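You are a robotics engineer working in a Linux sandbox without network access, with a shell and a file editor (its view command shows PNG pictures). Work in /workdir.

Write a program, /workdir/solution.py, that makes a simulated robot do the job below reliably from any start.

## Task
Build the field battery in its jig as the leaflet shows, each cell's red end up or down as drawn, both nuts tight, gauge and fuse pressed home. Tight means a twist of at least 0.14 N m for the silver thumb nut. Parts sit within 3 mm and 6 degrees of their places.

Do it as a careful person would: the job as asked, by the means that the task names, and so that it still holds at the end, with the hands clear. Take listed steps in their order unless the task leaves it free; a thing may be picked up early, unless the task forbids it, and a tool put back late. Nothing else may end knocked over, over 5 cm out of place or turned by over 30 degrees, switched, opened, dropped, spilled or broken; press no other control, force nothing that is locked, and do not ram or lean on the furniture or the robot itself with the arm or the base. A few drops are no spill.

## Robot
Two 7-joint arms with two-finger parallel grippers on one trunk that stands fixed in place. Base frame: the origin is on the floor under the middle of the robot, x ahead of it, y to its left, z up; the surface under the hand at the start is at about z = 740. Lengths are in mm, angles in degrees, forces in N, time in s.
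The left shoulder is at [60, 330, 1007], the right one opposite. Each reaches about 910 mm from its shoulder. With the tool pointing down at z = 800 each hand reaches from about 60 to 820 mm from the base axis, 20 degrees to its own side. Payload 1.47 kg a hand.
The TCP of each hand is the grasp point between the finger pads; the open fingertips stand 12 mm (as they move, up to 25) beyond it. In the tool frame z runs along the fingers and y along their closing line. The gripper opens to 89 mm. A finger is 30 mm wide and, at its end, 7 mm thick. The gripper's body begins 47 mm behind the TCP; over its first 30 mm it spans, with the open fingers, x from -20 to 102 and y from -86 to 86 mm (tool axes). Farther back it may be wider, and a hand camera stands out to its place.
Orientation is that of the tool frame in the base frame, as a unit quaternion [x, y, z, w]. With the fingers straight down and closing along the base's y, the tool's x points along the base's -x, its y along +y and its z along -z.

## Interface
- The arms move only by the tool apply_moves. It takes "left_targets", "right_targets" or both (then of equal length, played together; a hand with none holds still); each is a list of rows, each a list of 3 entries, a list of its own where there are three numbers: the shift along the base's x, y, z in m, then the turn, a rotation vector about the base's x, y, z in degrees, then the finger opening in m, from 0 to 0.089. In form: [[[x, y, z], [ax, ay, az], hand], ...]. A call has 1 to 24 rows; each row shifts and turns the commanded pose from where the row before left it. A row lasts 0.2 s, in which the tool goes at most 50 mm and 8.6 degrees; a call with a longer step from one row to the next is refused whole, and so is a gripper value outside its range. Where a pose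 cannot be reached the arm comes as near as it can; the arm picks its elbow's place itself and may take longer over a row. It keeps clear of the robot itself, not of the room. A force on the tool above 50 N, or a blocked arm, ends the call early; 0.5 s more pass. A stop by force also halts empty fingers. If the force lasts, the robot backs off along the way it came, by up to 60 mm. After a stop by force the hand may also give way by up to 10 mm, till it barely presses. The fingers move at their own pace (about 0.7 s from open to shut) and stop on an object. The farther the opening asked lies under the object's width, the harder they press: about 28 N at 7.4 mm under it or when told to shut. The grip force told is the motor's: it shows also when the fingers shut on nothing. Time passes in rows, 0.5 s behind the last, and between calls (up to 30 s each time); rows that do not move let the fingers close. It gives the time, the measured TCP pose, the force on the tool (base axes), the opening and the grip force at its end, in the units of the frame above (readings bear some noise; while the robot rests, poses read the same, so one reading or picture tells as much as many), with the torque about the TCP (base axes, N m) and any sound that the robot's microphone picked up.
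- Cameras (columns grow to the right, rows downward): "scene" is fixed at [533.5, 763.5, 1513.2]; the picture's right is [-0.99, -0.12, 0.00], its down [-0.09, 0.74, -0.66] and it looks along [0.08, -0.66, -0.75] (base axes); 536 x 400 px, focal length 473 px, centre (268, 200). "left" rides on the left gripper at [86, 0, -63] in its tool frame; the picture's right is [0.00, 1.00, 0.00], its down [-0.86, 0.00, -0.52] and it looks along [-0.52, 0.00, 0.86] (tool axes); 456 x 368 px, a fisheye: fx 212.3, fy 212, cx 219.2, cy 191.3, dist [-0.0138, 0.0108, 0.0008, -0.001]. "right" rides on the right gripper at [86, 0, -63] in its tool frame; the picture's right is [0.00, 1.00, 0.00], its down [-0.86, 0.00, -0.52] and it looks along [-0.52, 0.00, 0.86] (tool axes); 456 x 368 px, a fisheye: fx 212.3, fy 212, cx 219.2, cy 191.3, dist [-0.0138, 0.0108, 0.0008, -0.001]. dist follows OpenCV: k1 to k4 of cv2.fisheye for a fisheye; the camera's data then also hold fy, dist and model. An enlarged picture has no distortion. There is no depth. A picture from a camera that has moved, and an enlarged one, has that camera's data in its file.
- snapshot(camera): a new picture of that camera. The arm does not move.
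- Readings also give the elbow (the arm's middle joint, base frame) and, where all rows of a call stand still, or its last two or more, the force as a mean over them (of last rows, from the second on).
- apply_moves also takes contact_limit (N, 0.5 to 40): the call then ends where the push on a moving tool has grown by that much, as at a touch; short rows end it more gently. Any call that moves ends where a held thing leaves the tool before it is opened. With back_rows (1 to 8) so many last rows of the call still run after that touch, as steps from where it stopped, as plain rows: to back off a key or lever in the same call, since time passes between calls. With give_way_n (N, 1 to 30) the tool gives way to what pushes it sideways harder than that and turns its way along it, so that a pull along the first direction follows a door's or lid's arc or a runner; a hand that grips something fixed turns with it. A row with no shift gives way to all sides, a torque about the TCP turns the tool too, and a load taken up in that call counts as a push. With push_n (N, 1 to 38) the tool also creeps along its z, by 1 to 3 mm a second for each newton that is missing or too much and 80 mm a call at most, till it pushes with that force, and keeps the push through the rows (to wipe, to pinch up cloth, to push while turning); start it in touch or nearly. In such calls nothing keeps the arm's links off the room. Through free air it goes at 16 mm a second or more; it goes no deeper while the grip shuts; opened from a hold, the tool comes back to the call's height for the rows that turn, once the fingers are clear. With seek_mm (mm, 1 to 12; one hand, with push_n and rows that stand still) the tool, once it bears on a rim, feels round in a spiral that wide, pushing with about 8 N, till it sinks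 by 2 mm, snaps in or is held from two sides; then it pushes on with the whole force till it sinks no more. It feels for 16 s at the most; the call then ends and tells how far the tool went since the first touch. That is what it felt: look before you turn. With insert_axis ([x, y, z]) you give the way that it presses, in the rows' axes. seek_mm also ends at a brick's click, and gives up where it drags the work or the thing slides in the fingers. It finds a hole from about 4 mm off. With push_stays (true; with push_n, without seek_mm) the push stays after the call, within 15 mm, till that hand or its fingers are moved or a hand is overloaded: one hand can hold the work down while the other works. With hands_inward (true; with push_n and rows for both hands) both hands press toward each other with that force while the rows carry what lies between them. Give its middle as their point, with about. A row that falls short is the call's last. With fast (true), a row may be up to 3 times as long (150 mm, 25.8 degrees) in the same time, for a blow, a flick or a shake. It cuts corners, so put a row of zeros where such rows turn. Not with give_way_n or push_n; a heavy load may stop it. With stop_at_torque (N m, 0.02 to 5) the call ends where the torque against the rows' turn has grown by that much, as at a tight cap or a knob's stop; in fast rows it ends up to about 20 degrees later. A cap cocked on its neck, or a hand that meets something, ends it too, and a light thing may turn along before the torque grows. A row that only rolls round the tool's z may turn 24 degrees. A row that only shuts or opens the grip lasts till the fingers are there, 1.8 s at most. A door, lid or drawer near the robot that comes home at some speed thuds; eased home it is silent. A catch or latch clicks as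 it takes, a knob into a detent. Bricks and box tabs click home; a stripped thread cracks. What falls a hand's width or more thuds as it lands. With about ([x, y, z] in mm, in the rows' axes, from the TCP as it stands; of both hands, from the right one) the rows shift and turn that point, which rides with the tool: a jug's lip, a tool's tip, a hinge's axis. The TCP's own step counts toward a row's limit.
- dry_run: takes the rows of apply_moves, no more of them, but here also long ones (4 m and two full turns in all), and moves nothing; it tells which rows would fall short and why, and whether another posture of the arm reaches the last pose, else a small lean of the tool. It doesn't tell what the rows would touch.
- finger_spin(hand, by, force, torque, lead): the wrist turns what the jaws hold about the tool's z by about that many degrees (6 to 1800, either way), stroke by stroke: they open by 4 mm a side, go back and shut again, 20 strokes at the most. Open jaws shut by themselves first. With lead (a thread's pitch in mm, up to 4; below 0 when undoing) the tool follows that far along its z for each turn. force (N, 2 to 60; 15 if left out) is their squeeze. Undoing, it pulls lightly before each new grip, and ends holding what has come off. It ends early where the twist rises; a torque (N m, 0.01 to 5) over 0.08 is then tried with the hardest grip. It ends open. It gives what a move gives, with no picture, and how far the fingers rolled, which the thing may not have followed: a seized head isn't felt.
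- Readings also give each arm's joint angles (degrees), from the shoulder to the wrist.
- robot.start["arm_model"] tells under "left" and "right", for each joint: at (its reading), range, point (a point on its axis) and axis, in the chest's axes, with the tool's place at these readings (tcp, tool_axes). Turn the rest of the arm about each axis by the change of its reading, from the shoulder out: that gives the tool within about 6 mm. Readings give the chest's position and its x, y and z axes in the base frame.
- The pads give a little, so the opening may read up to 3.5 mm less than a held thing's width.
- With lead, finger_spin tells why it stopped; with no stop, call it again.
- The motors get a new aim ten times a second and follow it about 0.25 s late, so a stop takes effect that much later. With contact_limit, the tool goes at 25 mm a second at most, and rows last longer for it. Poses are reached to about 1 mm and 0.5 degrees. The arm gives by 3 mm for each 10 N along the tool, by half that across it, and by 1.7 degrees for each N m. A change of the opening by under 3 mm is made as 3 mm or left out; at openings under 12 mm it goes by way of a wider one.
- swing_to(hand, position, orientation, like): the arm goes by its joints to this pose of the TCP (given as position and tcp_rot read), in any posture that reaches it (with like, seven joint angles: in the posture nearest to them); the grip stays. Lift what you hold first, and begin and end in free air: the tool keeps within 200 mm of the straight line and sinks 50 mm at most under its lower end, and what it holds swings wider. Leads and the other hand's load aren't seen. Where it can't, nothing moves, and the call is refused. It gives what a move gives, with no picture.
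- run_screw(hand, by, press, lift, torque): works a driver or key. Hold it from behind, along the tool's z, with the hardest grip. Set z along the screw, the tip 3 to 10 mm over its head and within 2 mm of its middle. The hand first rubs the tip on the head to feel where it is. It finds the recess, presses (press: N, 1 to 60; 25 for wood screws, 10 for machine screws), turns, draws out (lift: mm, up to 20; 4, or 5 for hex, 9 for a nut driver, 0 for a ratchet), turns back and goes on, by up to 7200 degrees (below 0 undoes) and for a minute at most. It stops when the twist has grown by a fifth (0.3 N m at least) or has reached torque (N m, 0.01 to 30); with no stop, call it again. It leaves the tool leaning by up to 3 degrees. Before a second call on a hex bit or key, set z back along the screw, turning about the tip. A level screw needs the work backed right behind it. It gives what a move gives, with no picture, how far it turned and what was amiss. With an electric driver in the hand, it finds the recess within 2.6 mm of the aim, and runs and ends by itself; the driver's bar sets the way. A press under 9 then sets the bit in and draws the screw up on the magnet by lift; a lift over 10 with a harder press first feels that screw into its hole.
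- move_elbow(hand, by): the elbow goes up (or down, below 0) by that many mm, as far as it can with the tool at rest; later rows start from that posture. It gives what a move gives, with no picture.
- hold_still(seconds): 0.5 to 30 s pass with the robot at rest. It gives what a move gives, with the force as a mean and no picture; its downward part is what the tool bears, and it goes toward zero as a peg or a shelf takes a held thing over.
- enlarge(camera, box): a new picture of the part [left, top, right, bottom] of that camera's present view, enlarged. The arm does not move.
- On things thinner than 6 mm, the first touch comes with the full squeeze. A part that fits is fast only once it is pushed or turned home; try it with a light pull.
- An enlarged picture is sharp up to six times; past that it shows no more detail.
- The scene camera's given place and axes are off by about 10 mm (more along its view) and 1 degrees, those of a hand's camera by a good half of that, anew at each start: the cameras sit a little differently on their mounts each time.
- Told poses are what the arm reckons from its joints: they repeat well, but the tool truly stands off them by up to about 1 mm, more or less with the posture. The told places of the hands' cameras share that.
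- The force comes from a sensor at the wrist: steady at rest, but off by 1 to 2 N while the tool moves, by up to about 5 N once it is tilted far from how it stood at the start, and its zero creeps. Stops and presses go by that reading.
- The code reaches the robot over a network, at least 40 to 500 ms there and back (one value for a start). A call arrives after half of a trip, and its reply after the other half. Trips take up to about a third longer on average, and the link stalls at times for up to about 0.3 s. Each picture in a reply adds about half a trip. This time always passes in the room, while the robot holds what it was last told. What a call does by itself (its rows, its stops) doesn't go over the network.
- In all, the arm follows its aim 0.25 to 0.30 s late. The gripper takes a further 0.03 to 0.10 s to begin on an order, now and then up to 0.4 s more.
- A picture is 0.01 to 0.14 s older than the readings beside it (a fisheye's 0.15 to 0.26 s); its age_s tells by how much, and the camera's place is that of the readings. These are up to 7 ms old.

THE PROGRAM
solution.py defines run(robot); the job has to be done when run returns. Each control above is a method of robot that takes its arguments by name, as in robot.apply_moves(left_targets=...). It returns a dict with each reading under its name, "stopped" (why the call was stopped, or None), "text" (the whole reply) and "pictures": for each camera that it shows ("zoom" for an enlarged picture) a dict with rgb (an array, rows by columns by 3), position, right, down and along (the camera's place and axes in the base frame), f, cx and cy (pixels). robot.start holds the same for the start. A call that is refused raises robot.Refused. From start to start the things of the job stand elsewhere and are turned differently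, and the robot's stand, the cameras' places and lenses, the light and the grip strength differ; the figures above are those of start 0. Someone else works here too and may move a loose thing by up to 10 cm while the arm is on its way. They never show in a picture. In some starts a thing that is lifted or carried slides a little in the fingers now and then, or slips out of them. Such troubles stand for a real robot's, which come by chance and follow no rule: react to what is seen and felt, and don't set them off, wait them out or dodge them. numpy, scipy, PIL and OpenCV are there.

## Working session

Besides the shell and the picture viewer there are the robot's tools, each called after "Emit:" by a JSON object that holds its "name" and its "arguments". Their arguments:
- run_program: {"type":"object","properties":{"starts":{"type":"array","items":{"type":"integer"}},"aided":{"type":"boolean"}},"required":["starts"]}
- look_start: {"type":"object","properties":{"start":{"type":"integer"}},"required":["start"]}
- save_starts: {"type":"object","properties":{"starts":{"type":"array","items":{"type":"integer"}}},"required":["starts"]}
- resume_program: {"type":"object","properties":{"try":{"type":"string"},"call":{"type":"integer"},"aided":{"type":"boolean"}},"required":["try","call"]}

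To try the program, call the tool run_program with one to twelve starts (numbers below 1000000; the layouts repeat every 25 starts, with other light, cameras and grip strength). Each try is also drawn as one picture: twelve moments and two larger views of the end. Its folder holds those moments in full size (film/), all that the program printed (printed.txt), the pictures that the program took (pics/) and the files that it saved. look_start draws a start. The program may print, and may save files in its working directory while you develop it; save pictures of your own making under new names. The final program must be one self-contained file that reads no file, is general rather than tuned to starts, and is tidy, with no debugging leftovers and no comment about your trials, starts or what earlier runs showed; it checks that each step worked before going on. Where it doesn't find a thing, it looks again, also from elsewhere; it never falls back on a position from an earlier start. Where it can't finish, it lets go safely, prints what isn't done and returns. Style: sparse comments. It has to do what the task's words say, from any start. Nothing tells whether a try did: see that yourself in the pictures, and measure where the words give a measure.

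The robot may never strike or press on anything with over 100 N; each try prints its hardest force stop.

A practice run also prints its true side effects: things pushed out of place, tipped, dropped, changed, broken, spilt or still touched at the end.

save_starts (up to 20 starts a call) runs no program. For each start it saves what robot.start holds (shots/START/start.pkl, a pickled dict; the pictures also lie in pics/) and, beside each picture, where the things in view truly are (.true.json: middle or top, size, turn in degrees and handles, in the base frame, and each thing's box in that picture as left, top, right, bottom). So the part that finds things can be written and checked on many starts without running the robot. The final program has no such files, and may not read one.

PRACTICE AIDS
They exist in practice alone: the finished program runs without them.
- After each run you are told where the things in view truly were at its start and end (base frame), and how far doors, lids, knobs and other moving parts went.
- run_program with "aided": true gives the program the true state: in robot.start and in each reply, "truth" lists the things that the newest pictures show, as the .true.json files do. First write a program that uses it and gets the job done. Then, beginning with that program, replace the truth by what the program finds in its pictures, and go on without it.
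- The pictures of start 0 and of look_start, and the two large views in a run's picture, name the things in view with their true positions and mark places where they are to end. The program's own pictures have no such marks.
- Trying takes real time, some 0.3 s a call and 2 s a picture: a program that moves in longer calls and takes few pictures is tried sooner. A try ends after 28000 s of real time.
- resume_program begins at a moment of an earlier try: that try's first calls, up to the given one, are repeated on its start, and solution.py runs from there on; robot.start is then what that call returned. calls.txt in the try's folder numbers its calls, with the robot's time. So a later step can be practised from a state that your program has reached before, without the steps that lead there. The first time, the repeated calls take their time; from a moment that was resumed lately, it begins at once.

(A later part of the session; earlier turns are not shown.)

```bash
cd /workdir && cat src/c_parts.py src/d_arm.py
```

```text
# ---------------------------------------------------------------- the parts

TABLE = 740.0
STUD = 86.0
CUPS = [(36.0 * i, 31.0 * j) for i in (-1.5, -0.5, 0.5, 1.5) for j in (0.5, -0.5)]
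UPRIGHT, OVERTURNED = np.eye(3), rot([180, 0, 0])
ON_SIDE, ON_END = rot([90, 0, 0]), rot([0, 90, 0])


class Kind:
    """A part in its own axes: z up and from 0, as it sits in the battery (a cell with its red end up)."""

    def __init__(self, name, shape, size, colour=None, turns=2, marks=(), rests=(UPRIGHT,), patch=None):
        self.name, self.shape, self.size, self.colour = name, shape, np.array(size, float), colour
        self.turns, self.marks, self.rests = turns, marks, rests
        self.middle = Z * size[2] / 2
        self.patch = np.array(patch or (self.middle, size), float)
        self.low, self.high = (np.array([f(s, 0) for s in shape.solids]) for f in (np.min, np.max))
        self.cloud = np.concatenate(shape.solids)

    def resting(self, rest, x, y, yaw, level=TABLE):
        R = rot([0, 0, yaw]) @ rest
        return Pose(np.array([x, y, level + abs(R[2]) @ self.size / 2]) - R @ self.middle, R)

    def likenesses(self):
        return [flat(0, 0, 0, 360 * i / self.turns) for i in range(self.turns)]


def jig_kind():
    s = Shape().rect(0, 0, 7.1, 199, 61).rect(0, 0, 7.1, 226, 84).solid(0, 0, 226, 84, 0, 7)
    for x, y in CUPS:
        s.circle(x, y, 21, 13.1).circle(x, y, 21, 9.35).circle(x, y, 8.3, 6.25).tube(x, y, 13.1, 8, 21, 9.35, False)
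    for x in (-STUD, STUD):
        s.tube(x, 0, 6.85, 8, 59).circle(x, 0, 59, 6.85).tube(x, 0, 2.45, 59, 108).circle(x, 0, 108, 2.0)
    return Kind("jig", s, (226, 84, 21), marks=[((-86, -20, 16), "yellow")])


def cell_kind():
    s = Shape(1.5).tube(0, 0, 9.05, 0.5, 64.1)
    for z, r in ((0, 7.1), (0.6, 9.08), (52.5, 9.05), (64, 9.1), (64.75, 4.45), (65, 3.1)):
        s.circle(0, 0, z, r)
    marks = []
    for d in (X, Y, -X, -Y):
        marks += [(6.7 * d + 64.1 * Z, "red"), (9.1 * d + 58 * Z, "red"), (3 * d - 0.1 * Z, "grey")]
        marks += [(9.1 * d + z * Z, "teal") for z in (8, 25, 42)]
    return Kind("cell", s, (18, 18, 65), "cell", 24, marks, (UPRIGHT, OVERTURNED, ON_END))


def frame_kind():
    s = Shape().solid(0, 0, 158, 58, 0, 6)
    for x, y in CUPS:
        s.circle(x, y, 13.2, 13.2).circle(x, y, 13.2, 9.6)
    for x in (-STUD, STUD):
        s.circle(x, 0, 13.2, 2.7).circle(x, 0, 13.2, 8.4).tube(x, 0, 8.4, 0, 13.2, 2.7, False)
    for x, size in ((-54, 27), (54, 27), (0, 63)):
        s.rect(x, 0, 17.2, size, 58).rect(x, 0, 17.2, size - 3, 55)
        for j in (-1, 1):
            s.solid(x, j * 28.25, size, 1.5, 0, 17.2).solid(x + j * (size / 2 - 0.75), 0, 1.5, 58, 0, 17.2)
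    return Kind("frame", s, (160, 58, 17.2), "orange", marks=[((x, 0, 13.2), "orange") for x in (-91.5, 91.5)])


def block_kind(colour, length):
    s, size = Shape(1.5).box(0, 0, length + 0.1, 52.1, 0.3, 13.8), (length, 52, 14)
    marks = [((x, y, 14), colour) for x in (-7, 7) for y in (-16, 16)] + [((0, y, 14), "bright") for y in (-3, 3) if length < 30]
    if colour == "black":
        return Kind("black block", s, size, "bright", 2, marks, patch=((0, 0, 14), (10, 5, 0)))
    return Kind(colour + " block", s, size, colour, 2, marks)


def lid_kind():
    s = Shape().box(0, 0, 196, 44, 0, 9.1).box(-36, 0, 18, 5.6, 9.1, 17).rect(-36, 0, 17, 16, 3.2)
    for j in (-1, 1):
        s.circle(j * STUD, 0, 9.1, 2.8).box(22, 8 * j, 26.5, 5.3, 9.1, 17.3).rect(22, 8 * j, 17.3, 23.8, 3)
    marks = [((x, y, 17.2), "red") for x in (-42, -36, -30) for y in (-2, 2)]
    return Kind("lid", s, (196, 44, 9.1), "red", 1, marks, patch=((-36, 0, 13), (19, 9, 8)))


def nut_kind():
    s = Shape(1.0).tube(0, 0, 10.7, 0, 12, 2.8)
    for z in (0, 12):
        s.circle(0, 0, z, 10.7).add(*Shape(0.3).circle(0, 0, z, 2.8).edges(Z))
    return Kind("nut", s, (21.4, 21.4, 12), "bright", 24, [((0, 0, z), "black") for z in (0, 12)])


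def gauge_kind():
    s = Shape(1.0).box(0, 0, 40, 26, 6.5, 18.5).rect(-5.1, 0, 18.9, 24.3, 12.2).circle(14, 0, 19.9, 3.05)
    s.solid(0, 8, 22, 2, 0, 6.5).solid(0, -8, 22, 2, 0, 6.5)
    return Kind("gauge", s, (40, 26, 18.5), "green", 1, [((14, 0, 19.9), "bright")])


def fuse_kind():
    s = Shape(1.0).box(0, 0, 19, 6, 7, 20)
    for x in (-4.7, 4.7):
        s.solid(x, 0, 5.5, 0.8, 0, 7).line([x - 2.75, 0, 0], [x + 2.75, 0, 0])
        s.line([x - 2.75, 0, 0], [x - 2.75, 0, 7]).line([x + 2.75, 0, 0], [x + 2.75, 0, 7])
    marks = [((x, y, z), "yellow") for x in (-6, 6) for y in (-3, 3) for z in (10, 17)]
    marks += [((x, y, 2), "grey") for x in (-4.7, 4.7) for y in (-0.5, 0.5)]
    return Kind("fuse", s, (19, 6, 20), "yellow", 2, marks, (ON_SIDE,), ((0, 0, 13.5), (19, 6, 13)))


def rack_kind():
    s = Shape().box(0, 0, 83, 155, 0, 6)
    for x in (-24, 24):
        for y in (-60, -20, 20, 60):
            s.circle(x, y, 21, 13).circle(x, y, 21, 10.5).tube(x, y, 13, 6, 21, 10.5, False)
    return Kind("rack", s, (83, 155, 6), "bright")


def tray_kind():
    s = Shape().box(0, 0, 60, 100, 0, 4).box(0, 25, 33, 29, 4, 12).box(0, -29, 25, 13, 4, 12)
    return Kind("tray", s, (60, 100, 4), "pink", 1)


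JIG, CELL, FRAME, LID, NUT = jig_kind(), cell_kind(), frame_kind(), lid_kind(), nut_kind()
RED, BLUE, BLACK = block_kind("red", 23), block_kind("blue", 59), block_kind("black", 23)
GAUGE, FUSE, RACK, TRAY = gauge_kind(), fuse_kind(), rack_kind(), tray_kind()
LEAFLET = Kind("leaflet", Shape(8.0).box(0, 1, 420, 2, 0, 297), (420, 2, 297))
COUNTS = {FRAME: 1, LID: 1, BLUE: 1, RED: 1, GAUGE: 1, FUSE: 1, CELL: 8, BLACK: 1, NUT: 2}


class Thing:
    def __init__(self, kind, pose):
        self.kind, self.pose = kind, pose

    @property
    def middle(self):
        return self.pose @ self.kind.middle

    @property
    def extent(self):
        return abs(self.pose.R) @ self.kind.size

    @property
    def cloud(self):
        return self.pose @ self.kind.cloud

    @property
    def bottom(self):
        k = self.kind
        return self.pose.p[2] + np.minimum(k.low * self.pose.R[2], k.high * self.pose.R[2]).sum(1).min()

    def gap(self, points, far=25.0):
        """Distance from this thing's boxes to the nearest of the points."""
        low, high, p = self.kind.low, self.kind.high, self.pose.inv @ points
        p = p[np.all((p > low.min(0) - far) & (p < high.max(0) + far), 1), None]
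        return min(far, np.sqrt((np.maximum(low - p, p - high).clip(0) ** 2).sum(-1).min(initial=far ** 2)))


def tip_depth(opening):
    """How far the fingertips stand beyond the TCP."""
    return np.sqrt(3600 - (opening / 2 - 7) ** 2) - 35


@cache
def hand_kind(opening, whole=True):
    """The gripper (if whole, with its camera and the wrist) as boxes in the tool's axes."""
    s, w, t = Shape(5.0), opening / 2, tip_depth(opening)
    for j in (-1, 1):
        s.solid(0, j * (w + 3.5), 32, 7, t - 40, t).solid(0, j * (w + 10), 18, 7, t - 46, t - 6)
        s.solid(0, j * (w + 13), 28, 14, t - 56, t - 38).solid(0, j * (w + 24), 28, 22, t - 64, t - 47)
        s.solid(0, j * (w + 32), 28, 28, t - 84, t - 57)
    s.solid(0, 0, 52, 104, -70, -44)
    if whole:
        s.solid(0, 0, 74, 108, -150, -70).solid(-44, 0, 28, 60, -120, -80).solid(0, 0, 92, 92, -290, -150)
        s.solid(94, 0, 40, 44, -92, -58).solid(60, 0, 60, 24, -135, -85)
    return Kind("hand", s, (0, 0, 0))

# ---------------------------------------------------------------- the arms

OPEN = 89.0
REACH = 642.0
CAMERA = Pose([86.2, 0, -63.1], rot([0, -31.1, 0]) @ rot([0, 0, 90]))


class Trouble(Exception):
    pass


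class Slipped(Trouble):
    def __init__(self, part):
        super().__init__(f"the {part.kind.name} slipped out of the fingers")
        self.part = part


class Link:
    """Passes calls to the robot and keeps the newest readings."""

    def __init__(self, robot):
        self.robot, self.state = robot, dict(robot.start)

    def call(self, name, **arguments):
        try:
            reply = getattr(self.robot, name)(**arguments)
        except self.robot.Refused as refusal:
            raise Trouble(f"{name} was refused: {refusal}")
        if "left_position" in reply:
            self.state = reply
        return reply


class Arm:
    def __init__(self, link, side):
        self.link, self.side = link, side
        self.sign = 1 if side == "left" else -1
        start = link.robot.start
        model = start["arm_model"][side]
        chest = Pose(start["chest position"], Rotation.from_matrix(np.array(start["chest axes"]).T).as_matrix())
        self.q_ref = np.array(model["at"])
        self.low, self.high = np.array(model["range"]).T
        self.points, self.axes = chest @ model["point"], unit(np.array(model["axis"]) @ chest.R.T)
        self.tcp_ref = chest @ Pose(model["tcp"], Rotation.from_matrix(np.array(model["tool_axes"]).T).as_matrix())
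        self.shoulder = self.points[0]
        self.mount, self.lens = np.zeros(6), start["pictures"][side]
        self.opening = OPEN
        self.load = None
        self.aim = self.pose

    def reading(self, name):
        return np.array(self.link.state[f"{self.side}_{name}"], float)

    @property
    def pose(self):
        return Pose(self.reading("position"), Rotation.from_quat(self.reading("tcp_rot")).as_matrix())

    @property
    def width(self):
        return float(self.reading("gripper_width"))

    @property
    def force(self):
        return self.reading("mean force" if self.side + "_mean force" in self.link.state else "wrist_force")

    def carried(self, pose=None):
        return Thing(self.load.kind, (pose or self.pose) @ self.load.hold.inv)

    def forward(self, q):
        turns = Rotation.from_rotvec(self.axes * np.radians(q - self.q_ref)[:, None]).as_matrix()
        R, t, points, axes = np.eye(3), np.zeros(3), np.empty((7, 3)), np.empty((7, 3))
        for i in range(7):
            points[i], axes[i] = R @ self.points[i] + t, R @ self.axes[i]
            t = t + R @ (self.points[i] - turns[i] @ self.points[i])
            R = R @ turns[i]
        return Pose(t, R) @ self.tcp_ref, points, axes

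    def stretch(self, pose):
        """Least distance from the shoulder to the wrist's centre; the arm is straight at 649."""
        s = pose.inv @ self.shoulder + [0, 0, 247]
        return float(np.hypot(np.hypot(s[0], s[1]) - 76, s[2]))

    def attitude(self, pose):
        """The tool's lean from the vertical (a rotation vector), and its twist from camera-outward."""
        lean = unit(np.cross(-Z, pose.R[:, 2])) * between(-Z, pose.R[:, 2])
        return lean, wrap(azimuth(rot(-lean) @ pose.R[:, 0]) - azimuth(pose.p - self.shoulder))

    def within_reach(self, pose):
        return 200 < self.stretch(pose) < REACH and abs(self.attitude(pose)[1]) < 160

    def posture(self, pose):
        """Joint angles with the elbow up that reach the pose, or None."""
        heading = azimuth(pose.p - 247 * pose.R[:, 2] - self.shoulder)
        lean = np.degrees(np.arcsin(np.clip(pose.R[:, 2] @ rot([0, 0, heading]) @ X, -1, 1)))
        liked = np.array([-self.sign * heading, 20, 0, 95, 0, 65 - lean, self.sign * self.attitude(pose)[1]])
        q = liked.copy()
        for i in range(40):
            now, points, axes = self.forward(q)
            error = np.r_[(pose.p - now.p) / 300, np.radians(rotvec(pose.R @ now.R.T))]
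            if i > 8 and norm(error) < 1e-3:
                return q
            J = np.r_[np.cross(axes, now.p - points).T / 300, axes.T]
            Ji = J.T @ np.linalg.inv(J @ J.T + 1e-4 * np.eye(6))
            step = np.degrees(Ji @ error) + (i < 8) * 0.4 * (np.eye(7) - Ji @ J) @ (liked - q)
            q = np.clip(q + step * min(1, 25 / max(abs(step).max(), 1e-9)), self.low + 10, self.high - 10)
        return None

    def glide(self, a, b):
        """Poses on the way from a to b that never wind the wrist past its end."""
        (lean_a, twist_a), (lean_b, twist_b) = self.attitude(a), self.attitude(b)
        head_a, head_b = azimuth(a.p - self.shoulder), azimuth(b.p - self.shoulder)
        turn = twist_b - twist_a + wrap(head_b - head_a)
        n = int(max(norm(b.p - a.p) / 40, np.hypot(norm(lean_b - lean_a), turn) / 7.5)) + 1
        return [Pose(a.p + s * (b.p - a.p), rot(lean_a + s * (lean_b - lean_a)) @ tool(a.p, head_a + twist_a + s * turn).R)
                for s in np.arange(1, n + 1) / n]

    def rows(self, path, step=45.0, turn=8.4):
        rows, at = [], self.aim
        for goal in path:
            d, w = goal.p - at.p, rotvec(goal.R @ at.R.T)
            n = int(max(norm(d) / step, norm(w) / turn)) + 1
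            rows += [[(d / n / 1000).tolist(), (w / n).tolist(), self.opening / 1000]] * n
            at = goal
        return rows

    def still(self, n):
        return [[[0, 0, 0], [0, 0, 0], self.opening / 1000]] * n

    def call(self, name, **arguments):
        reply = self.link.call(name, hand=self.side, **arguments)
        self.aim = self.pose
        return reply

    def play(self, rows, loaded=False, **options):
        """Run the rows, keeping track of the commanded pose, round which the true one scatters."""
        for i in range(0, len(rows), 24):
            reply = self.link.call("apply_moves", **{self.side + "_targets": rows[i:i + 24]}, **options)
            for shift, turn, _ in rows[i:i + 24]:
                self.aim = Pose(self.aim.p + 1000 * np.array(shift), rot(turn) @ self.aim.R)
            if reply["stopped"] or "push_n" in options:
                self.aim = self.pose
                break
            if not loaded:
                off = self.aim.inv @ self.pose
                self.aim = self.aim.nudged(np.r_[off.p, rotvec(off.R)] * (0.25 if self.at(self.aim, 1.5) else 1))
        self.check_grip()
        return reply

    def check_grip(self):
        if self.load and self.width < self.load.width - 3:
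            part, self.load = self.carried(), None
            raise Slipped(part)

    def move(self, *path, step=45.0, rest=0, **options):
        return self.play(self.rows(path, step) + self.still(rest), **options)

    def at(self, pose, within=3.0):
        return norm(self.pose.p - pose.p) < within and norm(rotvec(self.pose.R @ pose.R.T)) < within

    def grip(self, opening):
        self.opening = float(np.clip(opening, 0, OPEN))
        return self.play(self.still(1))

    def close_on(self, width):
        """Grip hard; true if the fingers meet something of that width."""
        self.grip(width - 12)
        self.play(self.still(2))
        return abs(self.width - width + 1) < 3

    def bear_down(self, force, deepest):
        """Push straight down with this force, yielding sideways, then ease off; true if the force came."""
        self.play(self.still(3))
        free, push = self.force, np.zeros(3)
        for _ in range(20):
            if push[2] < force and self.pose.p[2] > deepest:
                self.move(self.aim.shifted([*0.25 * push[:2], -np.clip(0.3 * (force - push[2]), 1, 3)]), rest=3, loaded=True)
                push = self.force - free
                log(f"{self.pose.p[2] - deepest:.1f}:{push[2]:.0f}/{norm(push[:2]):.0f}")
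        self.move(self.pose, step=4, rest=2)
        return push[2] >= force

    def is_anchored(self, force):
        """Try what the fingers hold with a light pull."""
        start = self.pose
        self.move(start, rest=2)
        held = self.move(start.shifted(Z * 2.5 * force), step=0.5, contact_limit=force)["stopped"]
        self.move(start)
        return bool(held)

    def let_go(self, opening):
        self.load = None
        self.grip(opening)

    def swing(self, pose):
        q = self.posture(pose)
        like = {} if q is None else {"like": q.tolist()}
        self.call("swing_to", position=pose.p.tolist(), orientation=Rotation.from_matrix(pose.R).as_quat().tolist(), **like)

    def view(self, picture):
        return View(picture, self.pose @ CAMERA, self.mount, [Thing(hand_kind(round(self.width + 1), False), self.pose)])

    def snapshot(self):
        return self.view(self.link.call("snapshot", camera=self.side)["pictures"][self.side])

    def zoom(self, points, margin=6):
        """An enlarged picture that holds these points as far as the camera sees them."""
        h, w = self.lens["rgb"].shape[:2]
        uv = np.clip(self.view(self.lens).project(np.atleast_2d(points)), 20, [w - 20, h - 20])
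        middle, half = (uv.min(0) + uv.max(0)) / 2, np.maximum((uv.max(0) - uv.min(0)) / 2 + margin, 35)
        box = np.clip(np.r_[middle - half, middle + half], 0, [w, h, w, h])
        return self.view(self.link.call("enlarge", camera=self.side, box=[int(round(b)) for b in box])["pictures"]["zoom"])
```

```bash
cd /workdir && cat src/e_find.py src/f_plan.py
```

```text
# ---------------------------------------------------------------- finding things

ON_TABLE = (20, 20, 0, 0, 0, 20)
BENCH = ((-490, 350), (-300, 240))


def settle(views, thing, slack=ON_TABLE, reaches=(6, 4, 3, 2, 2), covers=(), axes=UPRIGHT, mount=None):
    """Fit the thing's pose (and a camera's mount) to the edges in the views.

    `slack` is how far it may be off along and about `axes`, in mm and degrees.
    """
    start, pivot = thing.pose, Pose(thing.middle, axes)
    scale = np.r_[slack, [] if mount is None else [10, 10, 10, 0.7, 0.7, 0.7]]
    x = np.r_[np.zeros(6), [] if mount is None else mount / scale[6:]]
    free = np.flatnonzero(scale)

    def place(x):
        thing.pose = pivot.nudged(x[:6] * scale[:6]) @ pivot.inv @ start
        if mount is not None:
            mount[:] = x[6:] * scale[6:]

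    for reach in reaches:
        matches, weights = [], []
        for view in views:
            P, uv, normal = visible_edges(view, thing, covers)
            if len(P):
                offset, weight = match_edges(view, uv, normal, reach)
                matches.append((view, P, uv + normal * offset[:, None], normal))
                weights.append(weight)
        if not matches:
            break

        def misfit(x):
            place(x)
            return np.concatenate([((v.project(thing.pose @ P) - uv) * n).sum(1) for v, P, uv, n in matches])

        e, step = misfit(x), np.zeros(len(free))
        J = np.array([(misfit(x + 1e-3 * np.eye(len(x))[i]) - e) / 1e-3 for i in free]).T
        for _ in range(6):
            w = 0.3 * np.concatenate(weights) / (1 + ((e + J @ step) / (0.3 * reach)) ** 2)
            step = -np.linalg.solve(J.T @ (J * w[:, None]) + np.eye(len(free)), J.T @ (w * e) + x[free])
        x[free] += step
        place(x)
    return thing


def agreement(views, thing, covers=(), within=1.0):
    """The share of the thing's visible edges that the pictures show."""
    hits = [[0.0] * 5]
    for view in views:
        P, uv, normal = visible_edges(view, thing, covers)
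        if len(P):
            offset, weight = match_edges(view, uv, normal, 3)
            hits.append((abs(offset) < within) * np.clip(2.5 * weight, 0, 1))
    return float(np.mean(np.concatenate(hits)))


def markings(views, thing, covers=()):
    """How well the thing's coloured marks show where they should."""
    shown = []
    for view in views:
        for point, colour in thing.kind.marks:
            p = thing.pose @ [point]
            uv = view.project(p)
            if view.inside(uv)[0] and view.unhidden(p, [thing, *covers])[0]:
                shown.append(view.sample(view.colours[colour], uv)[0])
    return float(np.mean(shown)) if shown else 0.5


def grid(x, y, z, cell):
    return np.stack(np.meshgrid(np.arange(*x, cell), np.arange(*y, cell), [z], indexing="ij"), -1)[:, :, 0]


def outline(lx, ly, yaw, cell, rounded=False):
    """A small map of the distance outside a rectangle or circle, and of the side (0 to 3) each point is on."""
    s = np.arange(-(n := int(np.hypot(lx, ly) / 2 / cell + 20 / cell)), n + 1) * cell
    p = np.stack(np.meshgrid(s, s, indexing="ij"), -1) @ rot([0, 0, yaw])[:2, :2]
    dx, dy = abs(p[..., 0]) - lx / 2, abs(p[..., 1]) - ly / 2
    side = np.where(dx > dy, p[..., 0] > 0, 2 + (p[..., 1] > 0))
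    return np.linalg.norm(p, axis=-1) - lx / 2 if rounded else np.maximum(dx, dy), side


def mean_over(image, mask):
    return cv2.filter2D(image, -1, mask.astype(np.float32) / mask.sum(), borderType=cv2.BORDER_CONSTANT)


def spot_jig(view, near=(600, 0), half=520, cell=3.0, yaws=range(-180, 0, 3)):
    """The wooden ring round a dark middle, with a score."""
    places = grid(*((c - half - 130, c + half + 130) for c in near[:2]), TABLE + 7, cell)
    uv = view.project(places)
    rgb = view.sample(view.rgb, uv).astype(np.float32) * view.inside(uv)[..., None]
    warm = np.log((rgb[..., 0] + 15) / (rgb[..., 2] + 15)).clip(-0.3, 0.8)
    found = []
    for yaw in yaws:
        d, side = outline(212, 72, yaw, cell)
        ring = np.minimum(*(mean_over(warm, (abs(d) < 4) & (side == i)) for i in (2, 3)))
        score = ring - np.maximum(mean_over(warm, d < -9), mean_over(warm, abs(d - 14) < 4))
        k = np.unravel_index(score.argmax(), score.shape)
        found.append((float(score[k]), flat(*places[k][:2], TABLE, yaw)))
    return max(found, key=lambda f: f[0])


def take_grey(view, jig):
    """Set the view's white balance from the bare table in it."""
    uv = view.project(jig @ grid((-480, 310), (-280, 120), 0, 5.0)).reshape(-1, 2)
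    rgb = view.sample(view.rgb, uv[view.inside(uv)]).astype(float) + 1
    plain = (rgb.max(1) < 1.45 * rgb.min(1)) & (rgb.min(1) > 35)
    if plain.sum() > 20:
        view.grey = np.median(rgb[plain], axis=0)
    return view


def spot_leaflet(views, jig):
    """The pale sheet that leans behind the jig."""
    x, y = np.meshgrid(np.arange(-260, 261, 10), np.arange(70, 280, 5))
    places = np.stack([x, y, 0 * x], -1).reshape(-1, 1, 3)
    along = np.linspace(-200, 200, 14)
    inner = [[a, 0, 6] for a in along] + [[a, 0, h] for a in (-204, 204) for h in (20, 50, 80)]
    outer = [[a, -8, 0] for a in along] + [[a, 0, h] for a in (-222, 222) for h in (20, 50, 80)]
    found = []
    for yaw in range(-40, 41, 2):
        R, score = rot([0, 0, yaw]) @ rot([-30, 0, 0]), 0
        for view in views:
            a, b = (view.project(jig @ (places + np.array(p) @ R.T)) for p in (inner, outer))
            step = view.sample(view.colours["bright"], a) - view.sample(view.colours["bright"], b)
            score = score + (step * view.inside(a) * view.inside(b)).mean(1)
        found.append((score.max(), jig @ Pose(places[score.argmax(), 0], R)))
    return Thing(LEAFLET, max(found, key=lambda f: f[0])[1])


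def colour_plan(views, colour, places, heights, covers):
    """How much of the colour shows over each place; tall things count most where seen from the side."""
    total, count = 0, 1e-6
    for view in views:
        free = view.uncovered(covers)
        for h in heights:
            p = places + Z * h
            uv, ray = view.project(p), p - view.pose.p
            weight = view.inside(uv) * view.sample(free, uv) * (ray @ view.pose.R[:, 2] > 20)
            distance = np.linalg.norm(ray, axis=-1)
            if len(heights) > 1:
                weight = weight * (view.f[0] / distance) ** 2 * np.clip(np.hypot(*ray.T[:2]).T / distance - 0.25, 0.01, 0.3)
            else:
                weight = weight * (view.f[0] * ray[..., 2] / distance ** 2) ** 4
            total, count = total + weight * view.sample(view.colours[colour], uv), count + weight
    return np.where(count > 2e-6, total / count, 0.35 * (colour == "black")).astype(np.float32)


def height_under(point, things):
    """How far the rack or the tray raises what stands at this point."""
    under = [t for t in things if t.kind in (RACK, TRAY) and np.all(abs(t.pose.inv @ point)[:2] < t.kind.size[:2] / 2)]
    return max([t.kind.size[2] for t in under], default=0.0)


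def candidates(views, kind, rest, region, covers, taken, most, cell=2.0):
    """Poses in which the kind's colour fills the outline of its coloured patch, with scores."""
    frame, xs, ys = region
    places = frame @ grid(xs, ys, 0, cell)
    lx, ly, lz = abs(rest) @ kind.patch[1]
    level = (kind.resting(rest, 0, 0, 0, 0) @ kind.patch[0])[2]
    rounded = kind.turns > 2 and abs(rest[2, 2]) > 0.5
    plan = colour_plan(views, kind.colour, places, np.linspace(6, lz - 4, 6) if lz > 40 else [level + 0.3 * lz],
                       [c for c in covers if c.kind not in (RACK, TRAY)])
    yaws, scores = [0] if rounded else np.arange(0, 180, 4 if lx > 100 else 10), []
    for yaw in yaws:
        d, side = outline(lx, ly, yaw, cell, rounded)
        round_it = np.sort([mean_over(plan, (abs(d - 6) < 2.5) & (side == i)) for i in range(4)], 0)
        scores.append(mean_over(plan, d < -1) - (round_it[2] + round_it[3]) / 2)
    score, turn = np.max(scores, 0), np.argmax(scores, 0)
    found = []
    while len(found) < most and score.max() > 0.04:
        k = np.unravel_index(score.argmax(), score.shape)
        pose = kind.resting(rest, 0, 0, frame.yaw + yaws[turn[k]])
        pose = pose.shifted((places[k] - pose @ kind.patch[0]) * [1, 1, 0] + Z * height_under(places[k], covers))
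        if not any(overlap(Thing(kind, pose), other) for other in taken):
            found.append((float(score[k]), pose))
        score[np.linalg.norm(places - places[k], axis=-1) < min(20, 0.5 * min(lx, ly) + 7)] = 0
    return found


def sweep(view, thing, turns, span, covers=(), axes=UPRIGHT):
    """Turn the thing about the last of the axes and shift it along the others, to where its edges are strongest."""
    pivot, start, best = Pose(thing.pose @ thing.kind.patch[0], axes), thing.pose, (-1, thing.pose)
    pixel = norm(view.pose.p - pivot.p) / view.f[0]
    step = max(1.5 * pixel, span / 7)
    shifts = grid((-span, span + 0.01), (-span, span + 0.01), 0, step).reshape(-1, 1, 3) @ axes.T
    for turn in turns:
        thing.pose = pivot.nudged([0, 0, 0, 0, 0, turn]) @ pivot.inv @ start
        P, _, normal = visible_edges(view, thing, covers)
        if len(P) > 5:
            some = slice(None, None, len(P) // 150 + 1)
            uv, across = view.project(thing.pose @ P[some] + shifts), normal[some] * step / pixel
            change = view.sample(view.tone, uv + across) - view.sample(view.tone, uv - across)
            strength = np.sqrt(np.minimum(np.linalg.norm(change, axis=-1), 0.5)).mean(1)
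            if strength.max() > best[0]:
                best = (strength.max(), thing.pose.shifted(shifts[strength.argmax(), 0]))
    thing.pose = best[1]
    return thing


class Load:
    """A part in the fingers; `hold` is the tool's pose in the part's axes."""

    def __init__(self, arm, thing, view):
        self.arm, self.kind, self.width = arm, thing.kind, arm.width
        self.hold = thing.pose.inv @ arm.pose
        shown = self.refit(view, Thing(thing.kind, thing.pose))
        self.shown, self.fit = arm.pose.inv @ shown.pose, agreement([view], shown, (), 2)

    def refit(self, view, thing):
        return settle([view], thing, (4, 4, 0.2, 0.2, 0.2, 4), (6, 4, 3, 2, 2), (), self.arm.pose.R @ ON_SIDE)

    def check(self, view):
        """Follow the part if the picture shows that it has slid between the pads since it was gripped."""
        tcp = self.arm.pose
        part = Thing(self.kind, tcp @ self.shown)
        before = agreement([view], part, (), 2)
        log(f"m{before / self.fit:.2f}")
        if before < 0.8 * self.fit:
            self.refit(view, sweep(view, part, np.linspace(-12, 12, 13), 8, (), tcp.R @ ON_SIDE))
            log(f">{agreement([view], part, (), 2) / self.fit:.2f}")
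            if agreement([view], part, (), 2) > before + 0.12:
                log("SLID", (tcp.inv @ part.middle - self.shown @ self.kind.middle).round(1), rotvec(tcp.R.T @ part.pose.R @ self.shown.R.T).round())
                self.hold = self.hold @ self.shown @ part.pose.inv @ tcp
                self.shown = tcp.inv @ part.pose


def seeing(views, point, most=3):
    """The sharpest views of this point, one from each standpoint."""
    good = []
    for v in sorted(views, key=lambda v: norm(v.pose.p - point) / v.f[0]):
        fresh = all(norm(v.told.p - other.told.p) > 20 for other in good)
        if fresh and v.inside(v.project(point), 15) and (v.pose.inv @ point)[2] > 20 and v.unhidden(point[None])[0]:
            good.append(v)
    return good[:most]


def find(views, kind, region, covers, most=1, taken=()):
    """Up to `most` things of this kind, the surest first."""
    found = []
    for rest in kind.rests:
        for score, pose in candidates(views, kind, rest, region, covers, taken, 2 * most + (8 if kind is BLACK else 3)):
            shown = seeing(views, pose @ kind.middle)
            if not shown:
                continue
            rounded = kind.turns > 2 and rest is not ON_END
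            turns = [0] if rounded else np.arange(-30, 31, 1.5) if kind in (LID, BLACK) else np.arange(-10, 11, 2.5)
            for half in (0, 180) if kind.turns == 1 or abs(rest[2, 2]) < 0.5 else (0,):
                thing = sweep(shown[0], Thing(kind, pose), np.add(turns, half), 7 if kind in (CELL, BLACK) else 4, covers)
                settle(shown[:1], thing, (5, 5, 0.3 if kind.size[0] > 100 else 1.5, 0, 0, 5), (4, 3, 2), covers)
                fit, marks = agreement(shown[:1], thing, covers, 1.3), markings(shown[:2], thing, covers)
                found.append((fit + score + 0.5 * marks, fit, thing, score, marks))
    things = []
    for sure, fit, thing, score, marks in sorted(found, key=lambda f: -f[0]):
        if sure > 1.25 and len(things) < most and not any(overlap(thing, other) for other in [*things, *taken]):
            log(f"{kind.name[:3]}{sure:.2f}")
            things.append(thing)
    return things


def overlap(a, b):
    """Whether the middle of either lies over the other."""
    def over(a, b):
        p = b.pose.inv @ np.r_[a.middle[:2], b.middle[2]] - b.kind.middle
        return np.all(abs(p) < b.kind.size / 2 + 4)

    return over(a, b) or over(b, a)

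# ---------------------------------------------------------------- planning grasps

TRAVEL = TABLE + 128
PAD = grid((-15.5, 16), (0, 1), 0, 1.0) + np.arange(-30, 0.1)[:, None] * Z
NEVER = float("inf")


def hand(pose, opening):
    return Thing(hand_kind(round(opening)), pose)


def stands_round(thing):
    return thing.kind.turns > 2 and abs(thing.pose.R[2, 2]) > 0.7


class Grasp:
    """`hold` is the tool's pose in the part's axes."""

    def __init__(self, hold, width, cost):
        self.hold, self.width, self.cost = hold, width, cost


def grasps(thing):
    """Ways to pinch the thing as it lies, with the tool leaning about the fingers' closing line."""
    kind, pose, found = thing.kind, thing.pose, []
    up = int(abs(pose.R[2]).argmax())
    height, level = kind.size[up], [i for i in range(3) if i != up]
    depths = {min(height - 1.0, d) for d in (28, 21, 15, 11, 8)}
    offsets = (0, -9, 9, -12, 12, -15, 15, -18, 18) if up != 2 else (0,)
    for i, j in [level] if stands_round(thing) else [level, level[::-1]]:
        width = kind.size[i]
        for side in () if width > 62 else (90,) if stands_round(thing) else (90, -90):
            yaw = azimuth(pose.R[:, i]) + side
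            ahead = rot([0, 0, yaw]) @ X
            for tilt in range(-30, 71, 10):
                R = tool([0, 0, 0], yaw, tilt).R
                pad = (PAD.reshape(-1, 3) + Z * tip_depth(width)) @ R.T
                low = pad[:, 2].min()
                for depth in depths:
                    along = pad[pad[:, 2] < low + depth] @ ahead
                    for offset in offsets:
                        touch = along[abs(along - along.mean() + offset) < kind.size[j] / 2]
                        if len(touch) > 24:
                            p = thing.middle + ahead * (offset - along.mean()) + Z * (height / 2 - depth - low)
                            cost = 0.04 * abs(tilt) + 0.03 * abs(offset) + 25 / np.sqrt(len(touch)) + 0.5 * (tilt < 0)
                            found.append(Grasp(pose.inv @ Pose(p, R), width, cost))
    return found


def raised(pose, part=None):
    """The pose straight above at which the hand, and the part it holds, clear the whole bench."""
    bottom = min(hand(pose, 20).bottom, NEVER if part is None else part.bottom)
    return pose.shifted(Z * max(25.0, TRAVEL - bottom))


class Station:
    """A place where a part is picked up or put down, and what stands round it."""

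    def __init__(self, thing, others, likenesses, spare):
        self.thing, self.spare = thing, spare
        self.poses = [thing.pose @ turn for turn in likenesses]
        cloud = np.concatenate([other.cloud for other in others])
        self.cloud = cloud[np.linalg.norm(cloud - thing.middle, axis=1) < 330]
        self.bottom = thing.bottom

    def strain(self, arm, pose):
        if pose.R[2, 2] > 0.02 or arm.stretch(pose) > REACH or (pose @ CAMERA.p)[2] < self.thing.middle[2] + 40:
            return NEVER
        top = pose.shifted(Z * (TRAVEL - self.bottom))
        stretch, twist = max(arm.stretch(pose), arm.stretch(top)), arm.attitude(pose)[1]
        if stretch > REACH or arm.stretch(pose) < 260 or abs(twist) > 155:
            return NEVER
        return 0.05 * max(0.0, stretch - 600) + (twist / 100) ** 2

    def crowding(self, pose, width):
        """What the nearness of other things costs, and the opening that goes with it."""
        floor = hand(pose, width).bottom - TABLE
        best = (NEVER, width)
        for spare, cost in zip(self.spare, (0, 0.7, 1.4)) if floor > 0.3 else ():
            opening = min(OPEN, width + 2 * spare)
            gap = hand(pose, width).gap(self.cloud, 10)
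            for lift in (0, 20, 45):
                gap = min(gap, hand(pose.shifted(Z * lift), opening).gap(self.cloud, 10)) if gap > 0.4 else 0
            if gap > 0.4:
                best = min(best, (cost + 5 / gap - 0.5, opening))
            if gap > 6:
                break
        return best

    def options(self, arm, grasp):
        options = [(self.strain(arm, pose @ grasp.hold), k) for k, pose in enumerate(self.poses)]
        return sorted(option for option in options if option[0] < NEVER)

    def best(self, arm, grasp, options, limit):
        """The cheapest Stop for this grasp, if one costs less than the limit."""
        best = None
        for strain, k in options:
            if strain >= limit:
                break
            pose = self.poses[k] @ grasp.hold
            cost, opening = self.crowding(pose, grasp.width)
            if strain + cost < limit and arm.posture(pose) is not None:
                best, limit = Stop(self.poses[k], opening, strain + cost), strain + cost
        return best


class Stop:
    """The part's pose at a station, in the turn that suits the hand, and how far the fingers open there."""

    def __init__(self, part, opening, cost):
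        self.part, self.opening, self.cost = part, opening, cost


class Plan:
    def __init__(self, arm, grasp, stops):
        self.arm, self.grasp, self.stops = arm, grasp, stops
        self.cost = grasp.cost + sum(stop.cost for stop in stops)


def cheapest(arms, holds, stations, limit=30.0):
    """The best arm and grasp that serve all the stations."""
    ranked = []
    for arm in arms:
        for grasp in holds:
            options = []
            for station in stations:
                if all(options):
                    options.append(station.options(arm, grasp))
            if all(options):
                ranked.append((grasp.cost + sum(o[0][0] for o in options), arm, grasp, options))
    best = None
    for least, arm, grasp, options in sorted(ranked, key=lambda r: r[0]):
        if least >= limit:
            break
        stops, slack = [], limit - least
        for station, choice in zip(stations, options):
            stop = station.best(arm, grasp, choice, slack + choice[0][0])
            if stop is None:
                break
            stops.append(stop)
            slack -= stop.cost - choice[0][0]
        else:
            best = Plan(arm, grasp, stops)
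            limit = best.cost
    return best


def pick_station(thing, others):
    return Station(thing, others, thing.kind.likenesses() if stands_round(thing) else [Pose()], (8, 5, 3))


def place_station(thing, others):
    return Station(thing, others, thing.kind.likenesses(), (4, 2.2))


def meeting(giver, hold_a, taker, hold_b, point):
    """A pose of a cell in mid-air, and the taker's hold on it, that both hands reach without touching."""
    def ranked(arm, poses):
        costs = [(0.02 * norm(arm.attitude(p)[0]) + (arm.attitude(p)[1] / 90) ** 2 + 0.05 * max(0, arm.stretch(p) - 590), k)
                 for k, p in enumerate(poses) if arm.within_reach(p) and arm.stretch(p) > 300 and p.R[2, 2] < 0.2]
        return sorted(costs)[:6]

    found, turns = [], CELL.likenesses()
    toward_giver = np.sign((hold_a.p - CELL.middle)[2])
    for swing in (-30, -15, 0, 15, 30):
        for pitch in (-20, 0, 20):
            R = rot([0, 0, giver.sign * toward_giver * 90 + swing]) @ rot([0, 90 + pitch, 0])
            poses = [Pose(point - R @ CELL.middle, R) @ turn for turn in turns]
            for cost_a, a in ranked(giver, [p @ hold_a for p in poses]):
                for cost_b, b in ranked(taker, [p @ hold_b for p in poses]):
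                    found.append((cost_a + cost_b, poses[a], poses[b]))
    for _, a, b in sorted(found, key=lambda f: f[0])[:200]:
        giving, taking = hand(a @ hold_a, 34), hand(b @ hold_b, 34)
        if taking.gap(giving.cloud) > 7 and all(arm.posture(h.pose) is not None for arm, h in ((giver, giving), (taker, taking))):
            return a, b
    return None


def poking(arms, point, obstacle):
    """The arm and the pose with the least lean in which the shut fingers bear on the point from above."""
    for tilt in range(0, 61, 5):
        found, tip = [], [-14.5 * (tilt > 0), 0, tip_depth(0)]
        for arm in arms:
            R = tool(point, azimuth(point - arm.shoulder), tilt).R
            pose = Pose(point - R @ tip, R)
            if 280 < arm.stretch(pose) and max(arm.stretch(pose), arm.stretch(raised(pose))) < REACH - 15:
                if hand(pose, 0).gap(obstacle) > 8 and arm.posture(pose) is not None:
                    found.append((arm, pose))
        if found:
            return min(found, key=lambda f: f[0].stretch(f[1]))
    raise Trouble("no hand can press there")
```

```bash
cd /workdir && cat src/g_bench.py t18.py
```

```text
# ---------------------------------------------------------------- knowing the bench

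SPOTS = {"right": ((0, -180), (220, -160), (220, 80)), "left": ((-210, -170), (-380, -110), (-290, 90))}


def facing(arm, eye, target, roll=0.0):
    """A tool pose whose camera looks at the target from `eye`, or from as near to it as the arm gets."""
    for _ in range(40):
        d = unit(target - eye)
        R = rot(unit(np.cross(-Z, d)) * between(-Z, d)) @ tool(eye, azimuth(eye - arm.shoulder) + roll, 20).R
        pose = Pose(eye - R @ CAMERA.p, R)
        if arm.stretch(pose) < REACH - 25:
            break
        eye = eye - 15 * unit((eye - arm.shoulder) * [1, 1, 0])
    return pose


def square(frame, x, y, half_x, half_y, heights=(0,)):
    return frame @ [[x + i * half_x, y + j * half_y, z] for i in (-1, 1) for j in (-1, 1) for z in heights]


def calibrate(arm, views, rough):
    """Correct the arm's camera mount from its views of the jig, and return the jig."""
    corners, seen = square(Pose(), 0, 0, 90, 40, (0, 80)), []
    for view in views:
        pose = spot_jig(view, rough.p, 60, 1.5, rough.yaw + np.arange(-8, 9))[1]
        jig = settle([view], Thing(JIG, pose), (10, 10, 10, 3, 3, 3), (8, 6, 4, 3, 2, 2))
        if agreement([view], jig) > 0.6:
            seen.append((view, view.pose.inv @ jig.pose @ corners))
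    if len(seen) < 2:
        raise Trouble("the jig does not show clearly")

    def misfit(x):
        points = rough.nudged([x[6], x[7], 0, 0, 0, x[8]]) @ corners
        return np.concatenate([(v.told.nudged(x[:6]).inv @ points - q).ravel() for v, q in seen] + [x[:3] / 4, x[3:6] * 3])

    x = least_squares(misfit, np.zeros(9), loss="soft_l1").x
    arm.mount[:] = x[:6]
    jig = Thing(JIG, rough.nudged([x[6], x[7], 0, 0, 0, x[8]]))
    return settle([v for v, _ in seen], jig, (5, 5, 0, 0, 0, 2), (6, 4, 3, 3, 2, 2), mount=arm.mount)


class Bench:
    """Where everything stands, and the ways of the two arms between it."""

    def __init__(self, robot):
        self.link = Link(robot)
        self.arms = [Arm(self.link, "right"), Arm(self.link, "left")]
        self.frame = self.jig = self.leaflet = self.lost = None
        self.fastened = False
        self.fixed, self.loose, self.built = [], [], []

    def other(self, arm):
        return self.arms[arm is self.arms[0]]

    def things(self, but=None):
        return [t for t in self.fixed + self.built + self.loose if t is not but]

    def clear(self, arm, path):
        """Whether the hand and its load get along the path without touching the leaflet or the other hand."""
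        other = self.other(arm)
        cloud = np.concatenate([t.cloud for t in (self.leaflet, hand(other.pose, other.width)) if t])
        for pose in path[:-1]:
            moving = [hand(pose, arm.width)] + ([arm.carried(pose)] if arm.load else [])
            if not arm.within_reach(pose) or min(t.gap(cloud) for t in moving) < 8:
                return False
        return True

    def above(self, arm, pose):
        bottom = min(t.bottom for t in [hand(pose, 20)] + ([arm.carried(pose)] if arm.load else []))
        return pose.shifted(Z * max(0.0, TRAVEL - bottom))

    def rise(self, arm):
        top = self.above(arm, arm.pose)
        if not arm.at(top, 1):
            arm.move(top, step=20)

    def travel(self, arm, goal, alone=True):
        """Go over the bench to a pose in free air."""
        if alone:
            self.park(self.other(arm))
        self.rise(arm)
        start = arm.pose

        def drawn_back(pose, by):
            return pose.shifted(by * (0.4 * Z - unit(self.frame.R[:, 1] + unit((pose.p - arm.shoulder) * [1, 1, 0]))))

        for first, last in ((0, 0), (70, 0), (0, 70), (70, 70), (140, 140), (210, 210), (-70, -70)):
            stops = [start, drawn_back(start, first), drawn_back(goal, last), goal]
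            path = [self.above(arm, p) for a, b in zip(stops, stops[1:]) if norm(a.p - b.p) or a.R is not b.R for p in arm.glide(a, b)]
            if self.clear(arm, path):
                arm.move(*path, goal, rest=2)
                break
        if not arm.at(goal):
            high = [drawn_back(self.above(arm, goal), by).shifted(Z * 60) for by in (150, 70, 0)]
            high = [pose for pose in high if arm.within_reach(pose) and arm.posture(pose) is not None]
            if high:
                arm.move(drawn_back(self.above(arm, arm.pose), 150).shifted(Z * 60))
                arm.swing(high[0])
                arm.move(goal, rest=2)
        if not arm.at(goal):
            raise Trouble(f"the {arm.side} hand does not get to its place")

    def park(self, arm):
        place = tool([250, arm.sign * 600, 1050], arm.sign * 50)
        if not arm.at(place, 10):
            self.travel(arm, place, False)

    def find_jig(self):
        for x, y in ((420, 300), (480, 150), (330, 480)):
            found = []
            for arm in self.arms:
                arm.swing(tool([x, arm.sign * y, 1080], 0, 31))
                arm.play(arm.still(3))
                found.append(spot_jig(arm.snapshot()))
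            score, self.frame = max(found, key=lambda f: f[0])
            if score > 0.18:
                return
        raise Trouble("no jig is to be seen")

    def look_from(self, arm, eye, target, roll=0.0):
        self.travel(arm, facing(arm, self.frame @ eye, self.frame @ target, roll))

    def jig_views(self, arm):
        views = []
        for x, y, roll in ((-50, -60, 80), (0, -110, -80), (110, -130, 0), (-130, -110, 0)):
            self.look_from(arm, (x * arm.sign, y, 270), (0, 0, 0), -roll * arm.sign)
            views.append(arm.zoom(square(self.frame, 0, 0, 120, 50, (0, 60))))
        return views

    def bench_views(self, arm, spots, aside=0.0):
        """Pictures of spots on the bench, each from above and aslant."""
        views = []
        for x, y in spots:
            for eye in ((x + aside, y - 70, 340), (x + 190 * arm.sign + aside, y - 130 - abs(aside), 300)):
                self.look_from(arm, eye, (x, y, 0))
                views.append(take_grey(arm.zoom(square(self.frame, x, y, 150, 125), 0), self.frame))
        return views

    def survey(self):
        self.find_jig()
        views, wide, jigs = [], [], []
        for arm in self.arms:
            of_jig = self.jig_views(arm)
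            wide.append(arm.snapshot())
            jigs.append(calibrate(arm, of_jig, self.frame))
            views += of_jig + self.bench_views(arm, SPOTS[arm.side])
        self.frame = jigs[min(range(2), key=lambda i: norm(self.arms[i].shoulder - self.frame.p))].pose
        for view in views + wide:
            take_grey(view, self.frame)
        self.jig = max((Thing(JIG, self.frame @ turn) for turn in JIG.likenesses()), key=lambda jig: markings(views, jig))
        self.leaflet = spot_leaflet(wide, self.frame)
        self.fixed = [self.jig, self.leaflet]
        for kind in (RACK, TRAY):
            self.fixed += find(views, kind, (self.frame, *BENCH), self.fixed, 1, [self.jig])
        for kind in COUNTS:
            self.take_stock(views, kind)
        self.search()

    def missing(self, kind):
        return COUNTS[kind] - sum(t.kind is kind for t in self.loose + self.built)

    def take_stock(self, views, kind, region=BENCH):
        """Look in the views for those of this kind that are not accounted for."""
        if self.missing(kind):
            self.loose += find(views, kind, (self.frame, *region), self.fixed + self.built, self.missing(kind),
                               [self.jig] + self.loose)

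    def search(self):
        """Go over the whole bench again, from other places, while any part is missing."""
        for aside in (60, -60):
            if any(map(self.missing, COUNTS)):
                log("\nsearch")
                views = [view for arm in self.arms for view in self.bench_views(arm, SPOTS[arm.side], aside)]
                self.loose = []
                for kind in COUNTS:
                    self.take_stock(views, kind)

    def look_round(self, thing):
        """Look for a thing round the place where it was last."""
        arm = min(self.arms, key=lambda arm: abs(norm(thing.middle - arm.shoulder) - 550))
        x, y, _ = self.frame.inv @ thing.middle
        half = 125 + thing.kind.size.max() / 2
        self.take_stock(self.bench_views(arm, [(x, y)]), thing.kind, ((x - half, x + half), (y - half, y + half)))
from an import *
def finger_kind(opening):
    s, w, t = Shape(1.0), opening / 2, tip_depth(opening)
    for j in (-1, 1):
        s.solid(0, j * (w + 4), 28, 5, t - 38, t - 3)
        s.line([-14.5, j * w, t - 6], [-14.5, j * w, t - 35]).line([-11, j * w, t - 1.4], [13, j * w, t - 1.4])
        s.line([15.9, j * (w + 7), t - 3], [15.9, j * (w + 7), t - 15])
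        for z in (t - 2.45, t - 39.8):
            s.line([15.9, j * (w + 3), z], [15.9, j * (w + 6.4), z])
    return Kind("fingers", s, (0, 0, 0))
FINGERS=finger_kind(88.8)
def tv(v): v.told=CAMERA; v.fingers=[]; v.mount=np.zeros(6); return v
def fcal(V):
    found=[]
    for d in(-8,-4,0,4,8):
        f=sweep(V[0],Thing(FINGERS,Pose(CAMERA.R[:,2]*d)),[0],12,(),CAMERA.R); settle(V[:1],f,(5,5,5,1,1,1),(6,4,3,2)); found.append(f)
    f=max(found,key=lambda f:agreement(V[:1],f)); settle(V,f,(5,5,5,1,1,1),(6,4,3,2,2))
    m=CAMERA.inv@f.pose.inv@CAMERA; return np.r_[m.p,rotvec(m.R)],agreement(V,f)
def check(r,side,m):
    E=[]
    for f in r.fits:
        n=f['views'][0]
        if tuple(f['slack'] or ())!=(5,5,0,0,0,5) or r.V[n]['side']!=side: continue
        t=TH(f['after']); T=[u for u in r.calls[n]['reply'].get('truth',[]) if NAMES.get(u['name']) is t.kind]
        if not T: continue
        v=r.view(n); uv=v.project(t.middle+Z*t.extent[2]*.4); v.mount=m; p=v.at_height(uv,t.middle[2]+t.extent[2]*.4)
        e=min((p-u['centre'] for u in T),key=lambda e:norm(e[:2])); a=unit(v.tcp.R[:,1]*[1,1,0])
        if norm(e[:2])<8: E.append((norm(v.pose.p-p),e@np.cross(Z,a),e@a))
    E=np.array(E); o=''
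    for k in(E[:,0]<150,E[:,0]>200): o+=f' {np.median(E[k,1]):5.1f}±{E[k,1].std():.1f} {np.median(E[k,2]):5.1f}±{E[k,2].std():.1f} |'
    return o
if __name__=='__main__':
  for s in(7,21):
    r=Run(26,s); r0=Run(25,s)
    for side in('right','left'):
        V=[tv(r.view(n,np.zeros(6))) for n,v in r.V.items() if v['side']==side and v['width']>80]
        m,a=fcal(V); m1,a1=fcal(V[:1]); print(s,side,m,round(a,2),m1-m,m-r0.mount(side)); print('   old',check(r0,side,r0.mount(side)),'\n   new',check(r0,side,m))
        J=Thing(JIG,Pose(*r0.marks[0]['state']['frame'])); o=''
        for n in [n for n,v in r0.V.items() if v['side']==side][1:5]:
            v=r0.view(n); j=settle([v],Thing(JIG,J.pose),(10,10,10,3,3,3),(6,4,3,2,2)); c=v.pose.inv@j.pose; v.mount=m; d=J.pose.inv@v.pose@c; o+=f' {d.p.round(1)}{rotvec(d.R).round(1)}'
        print('  ',o)
```

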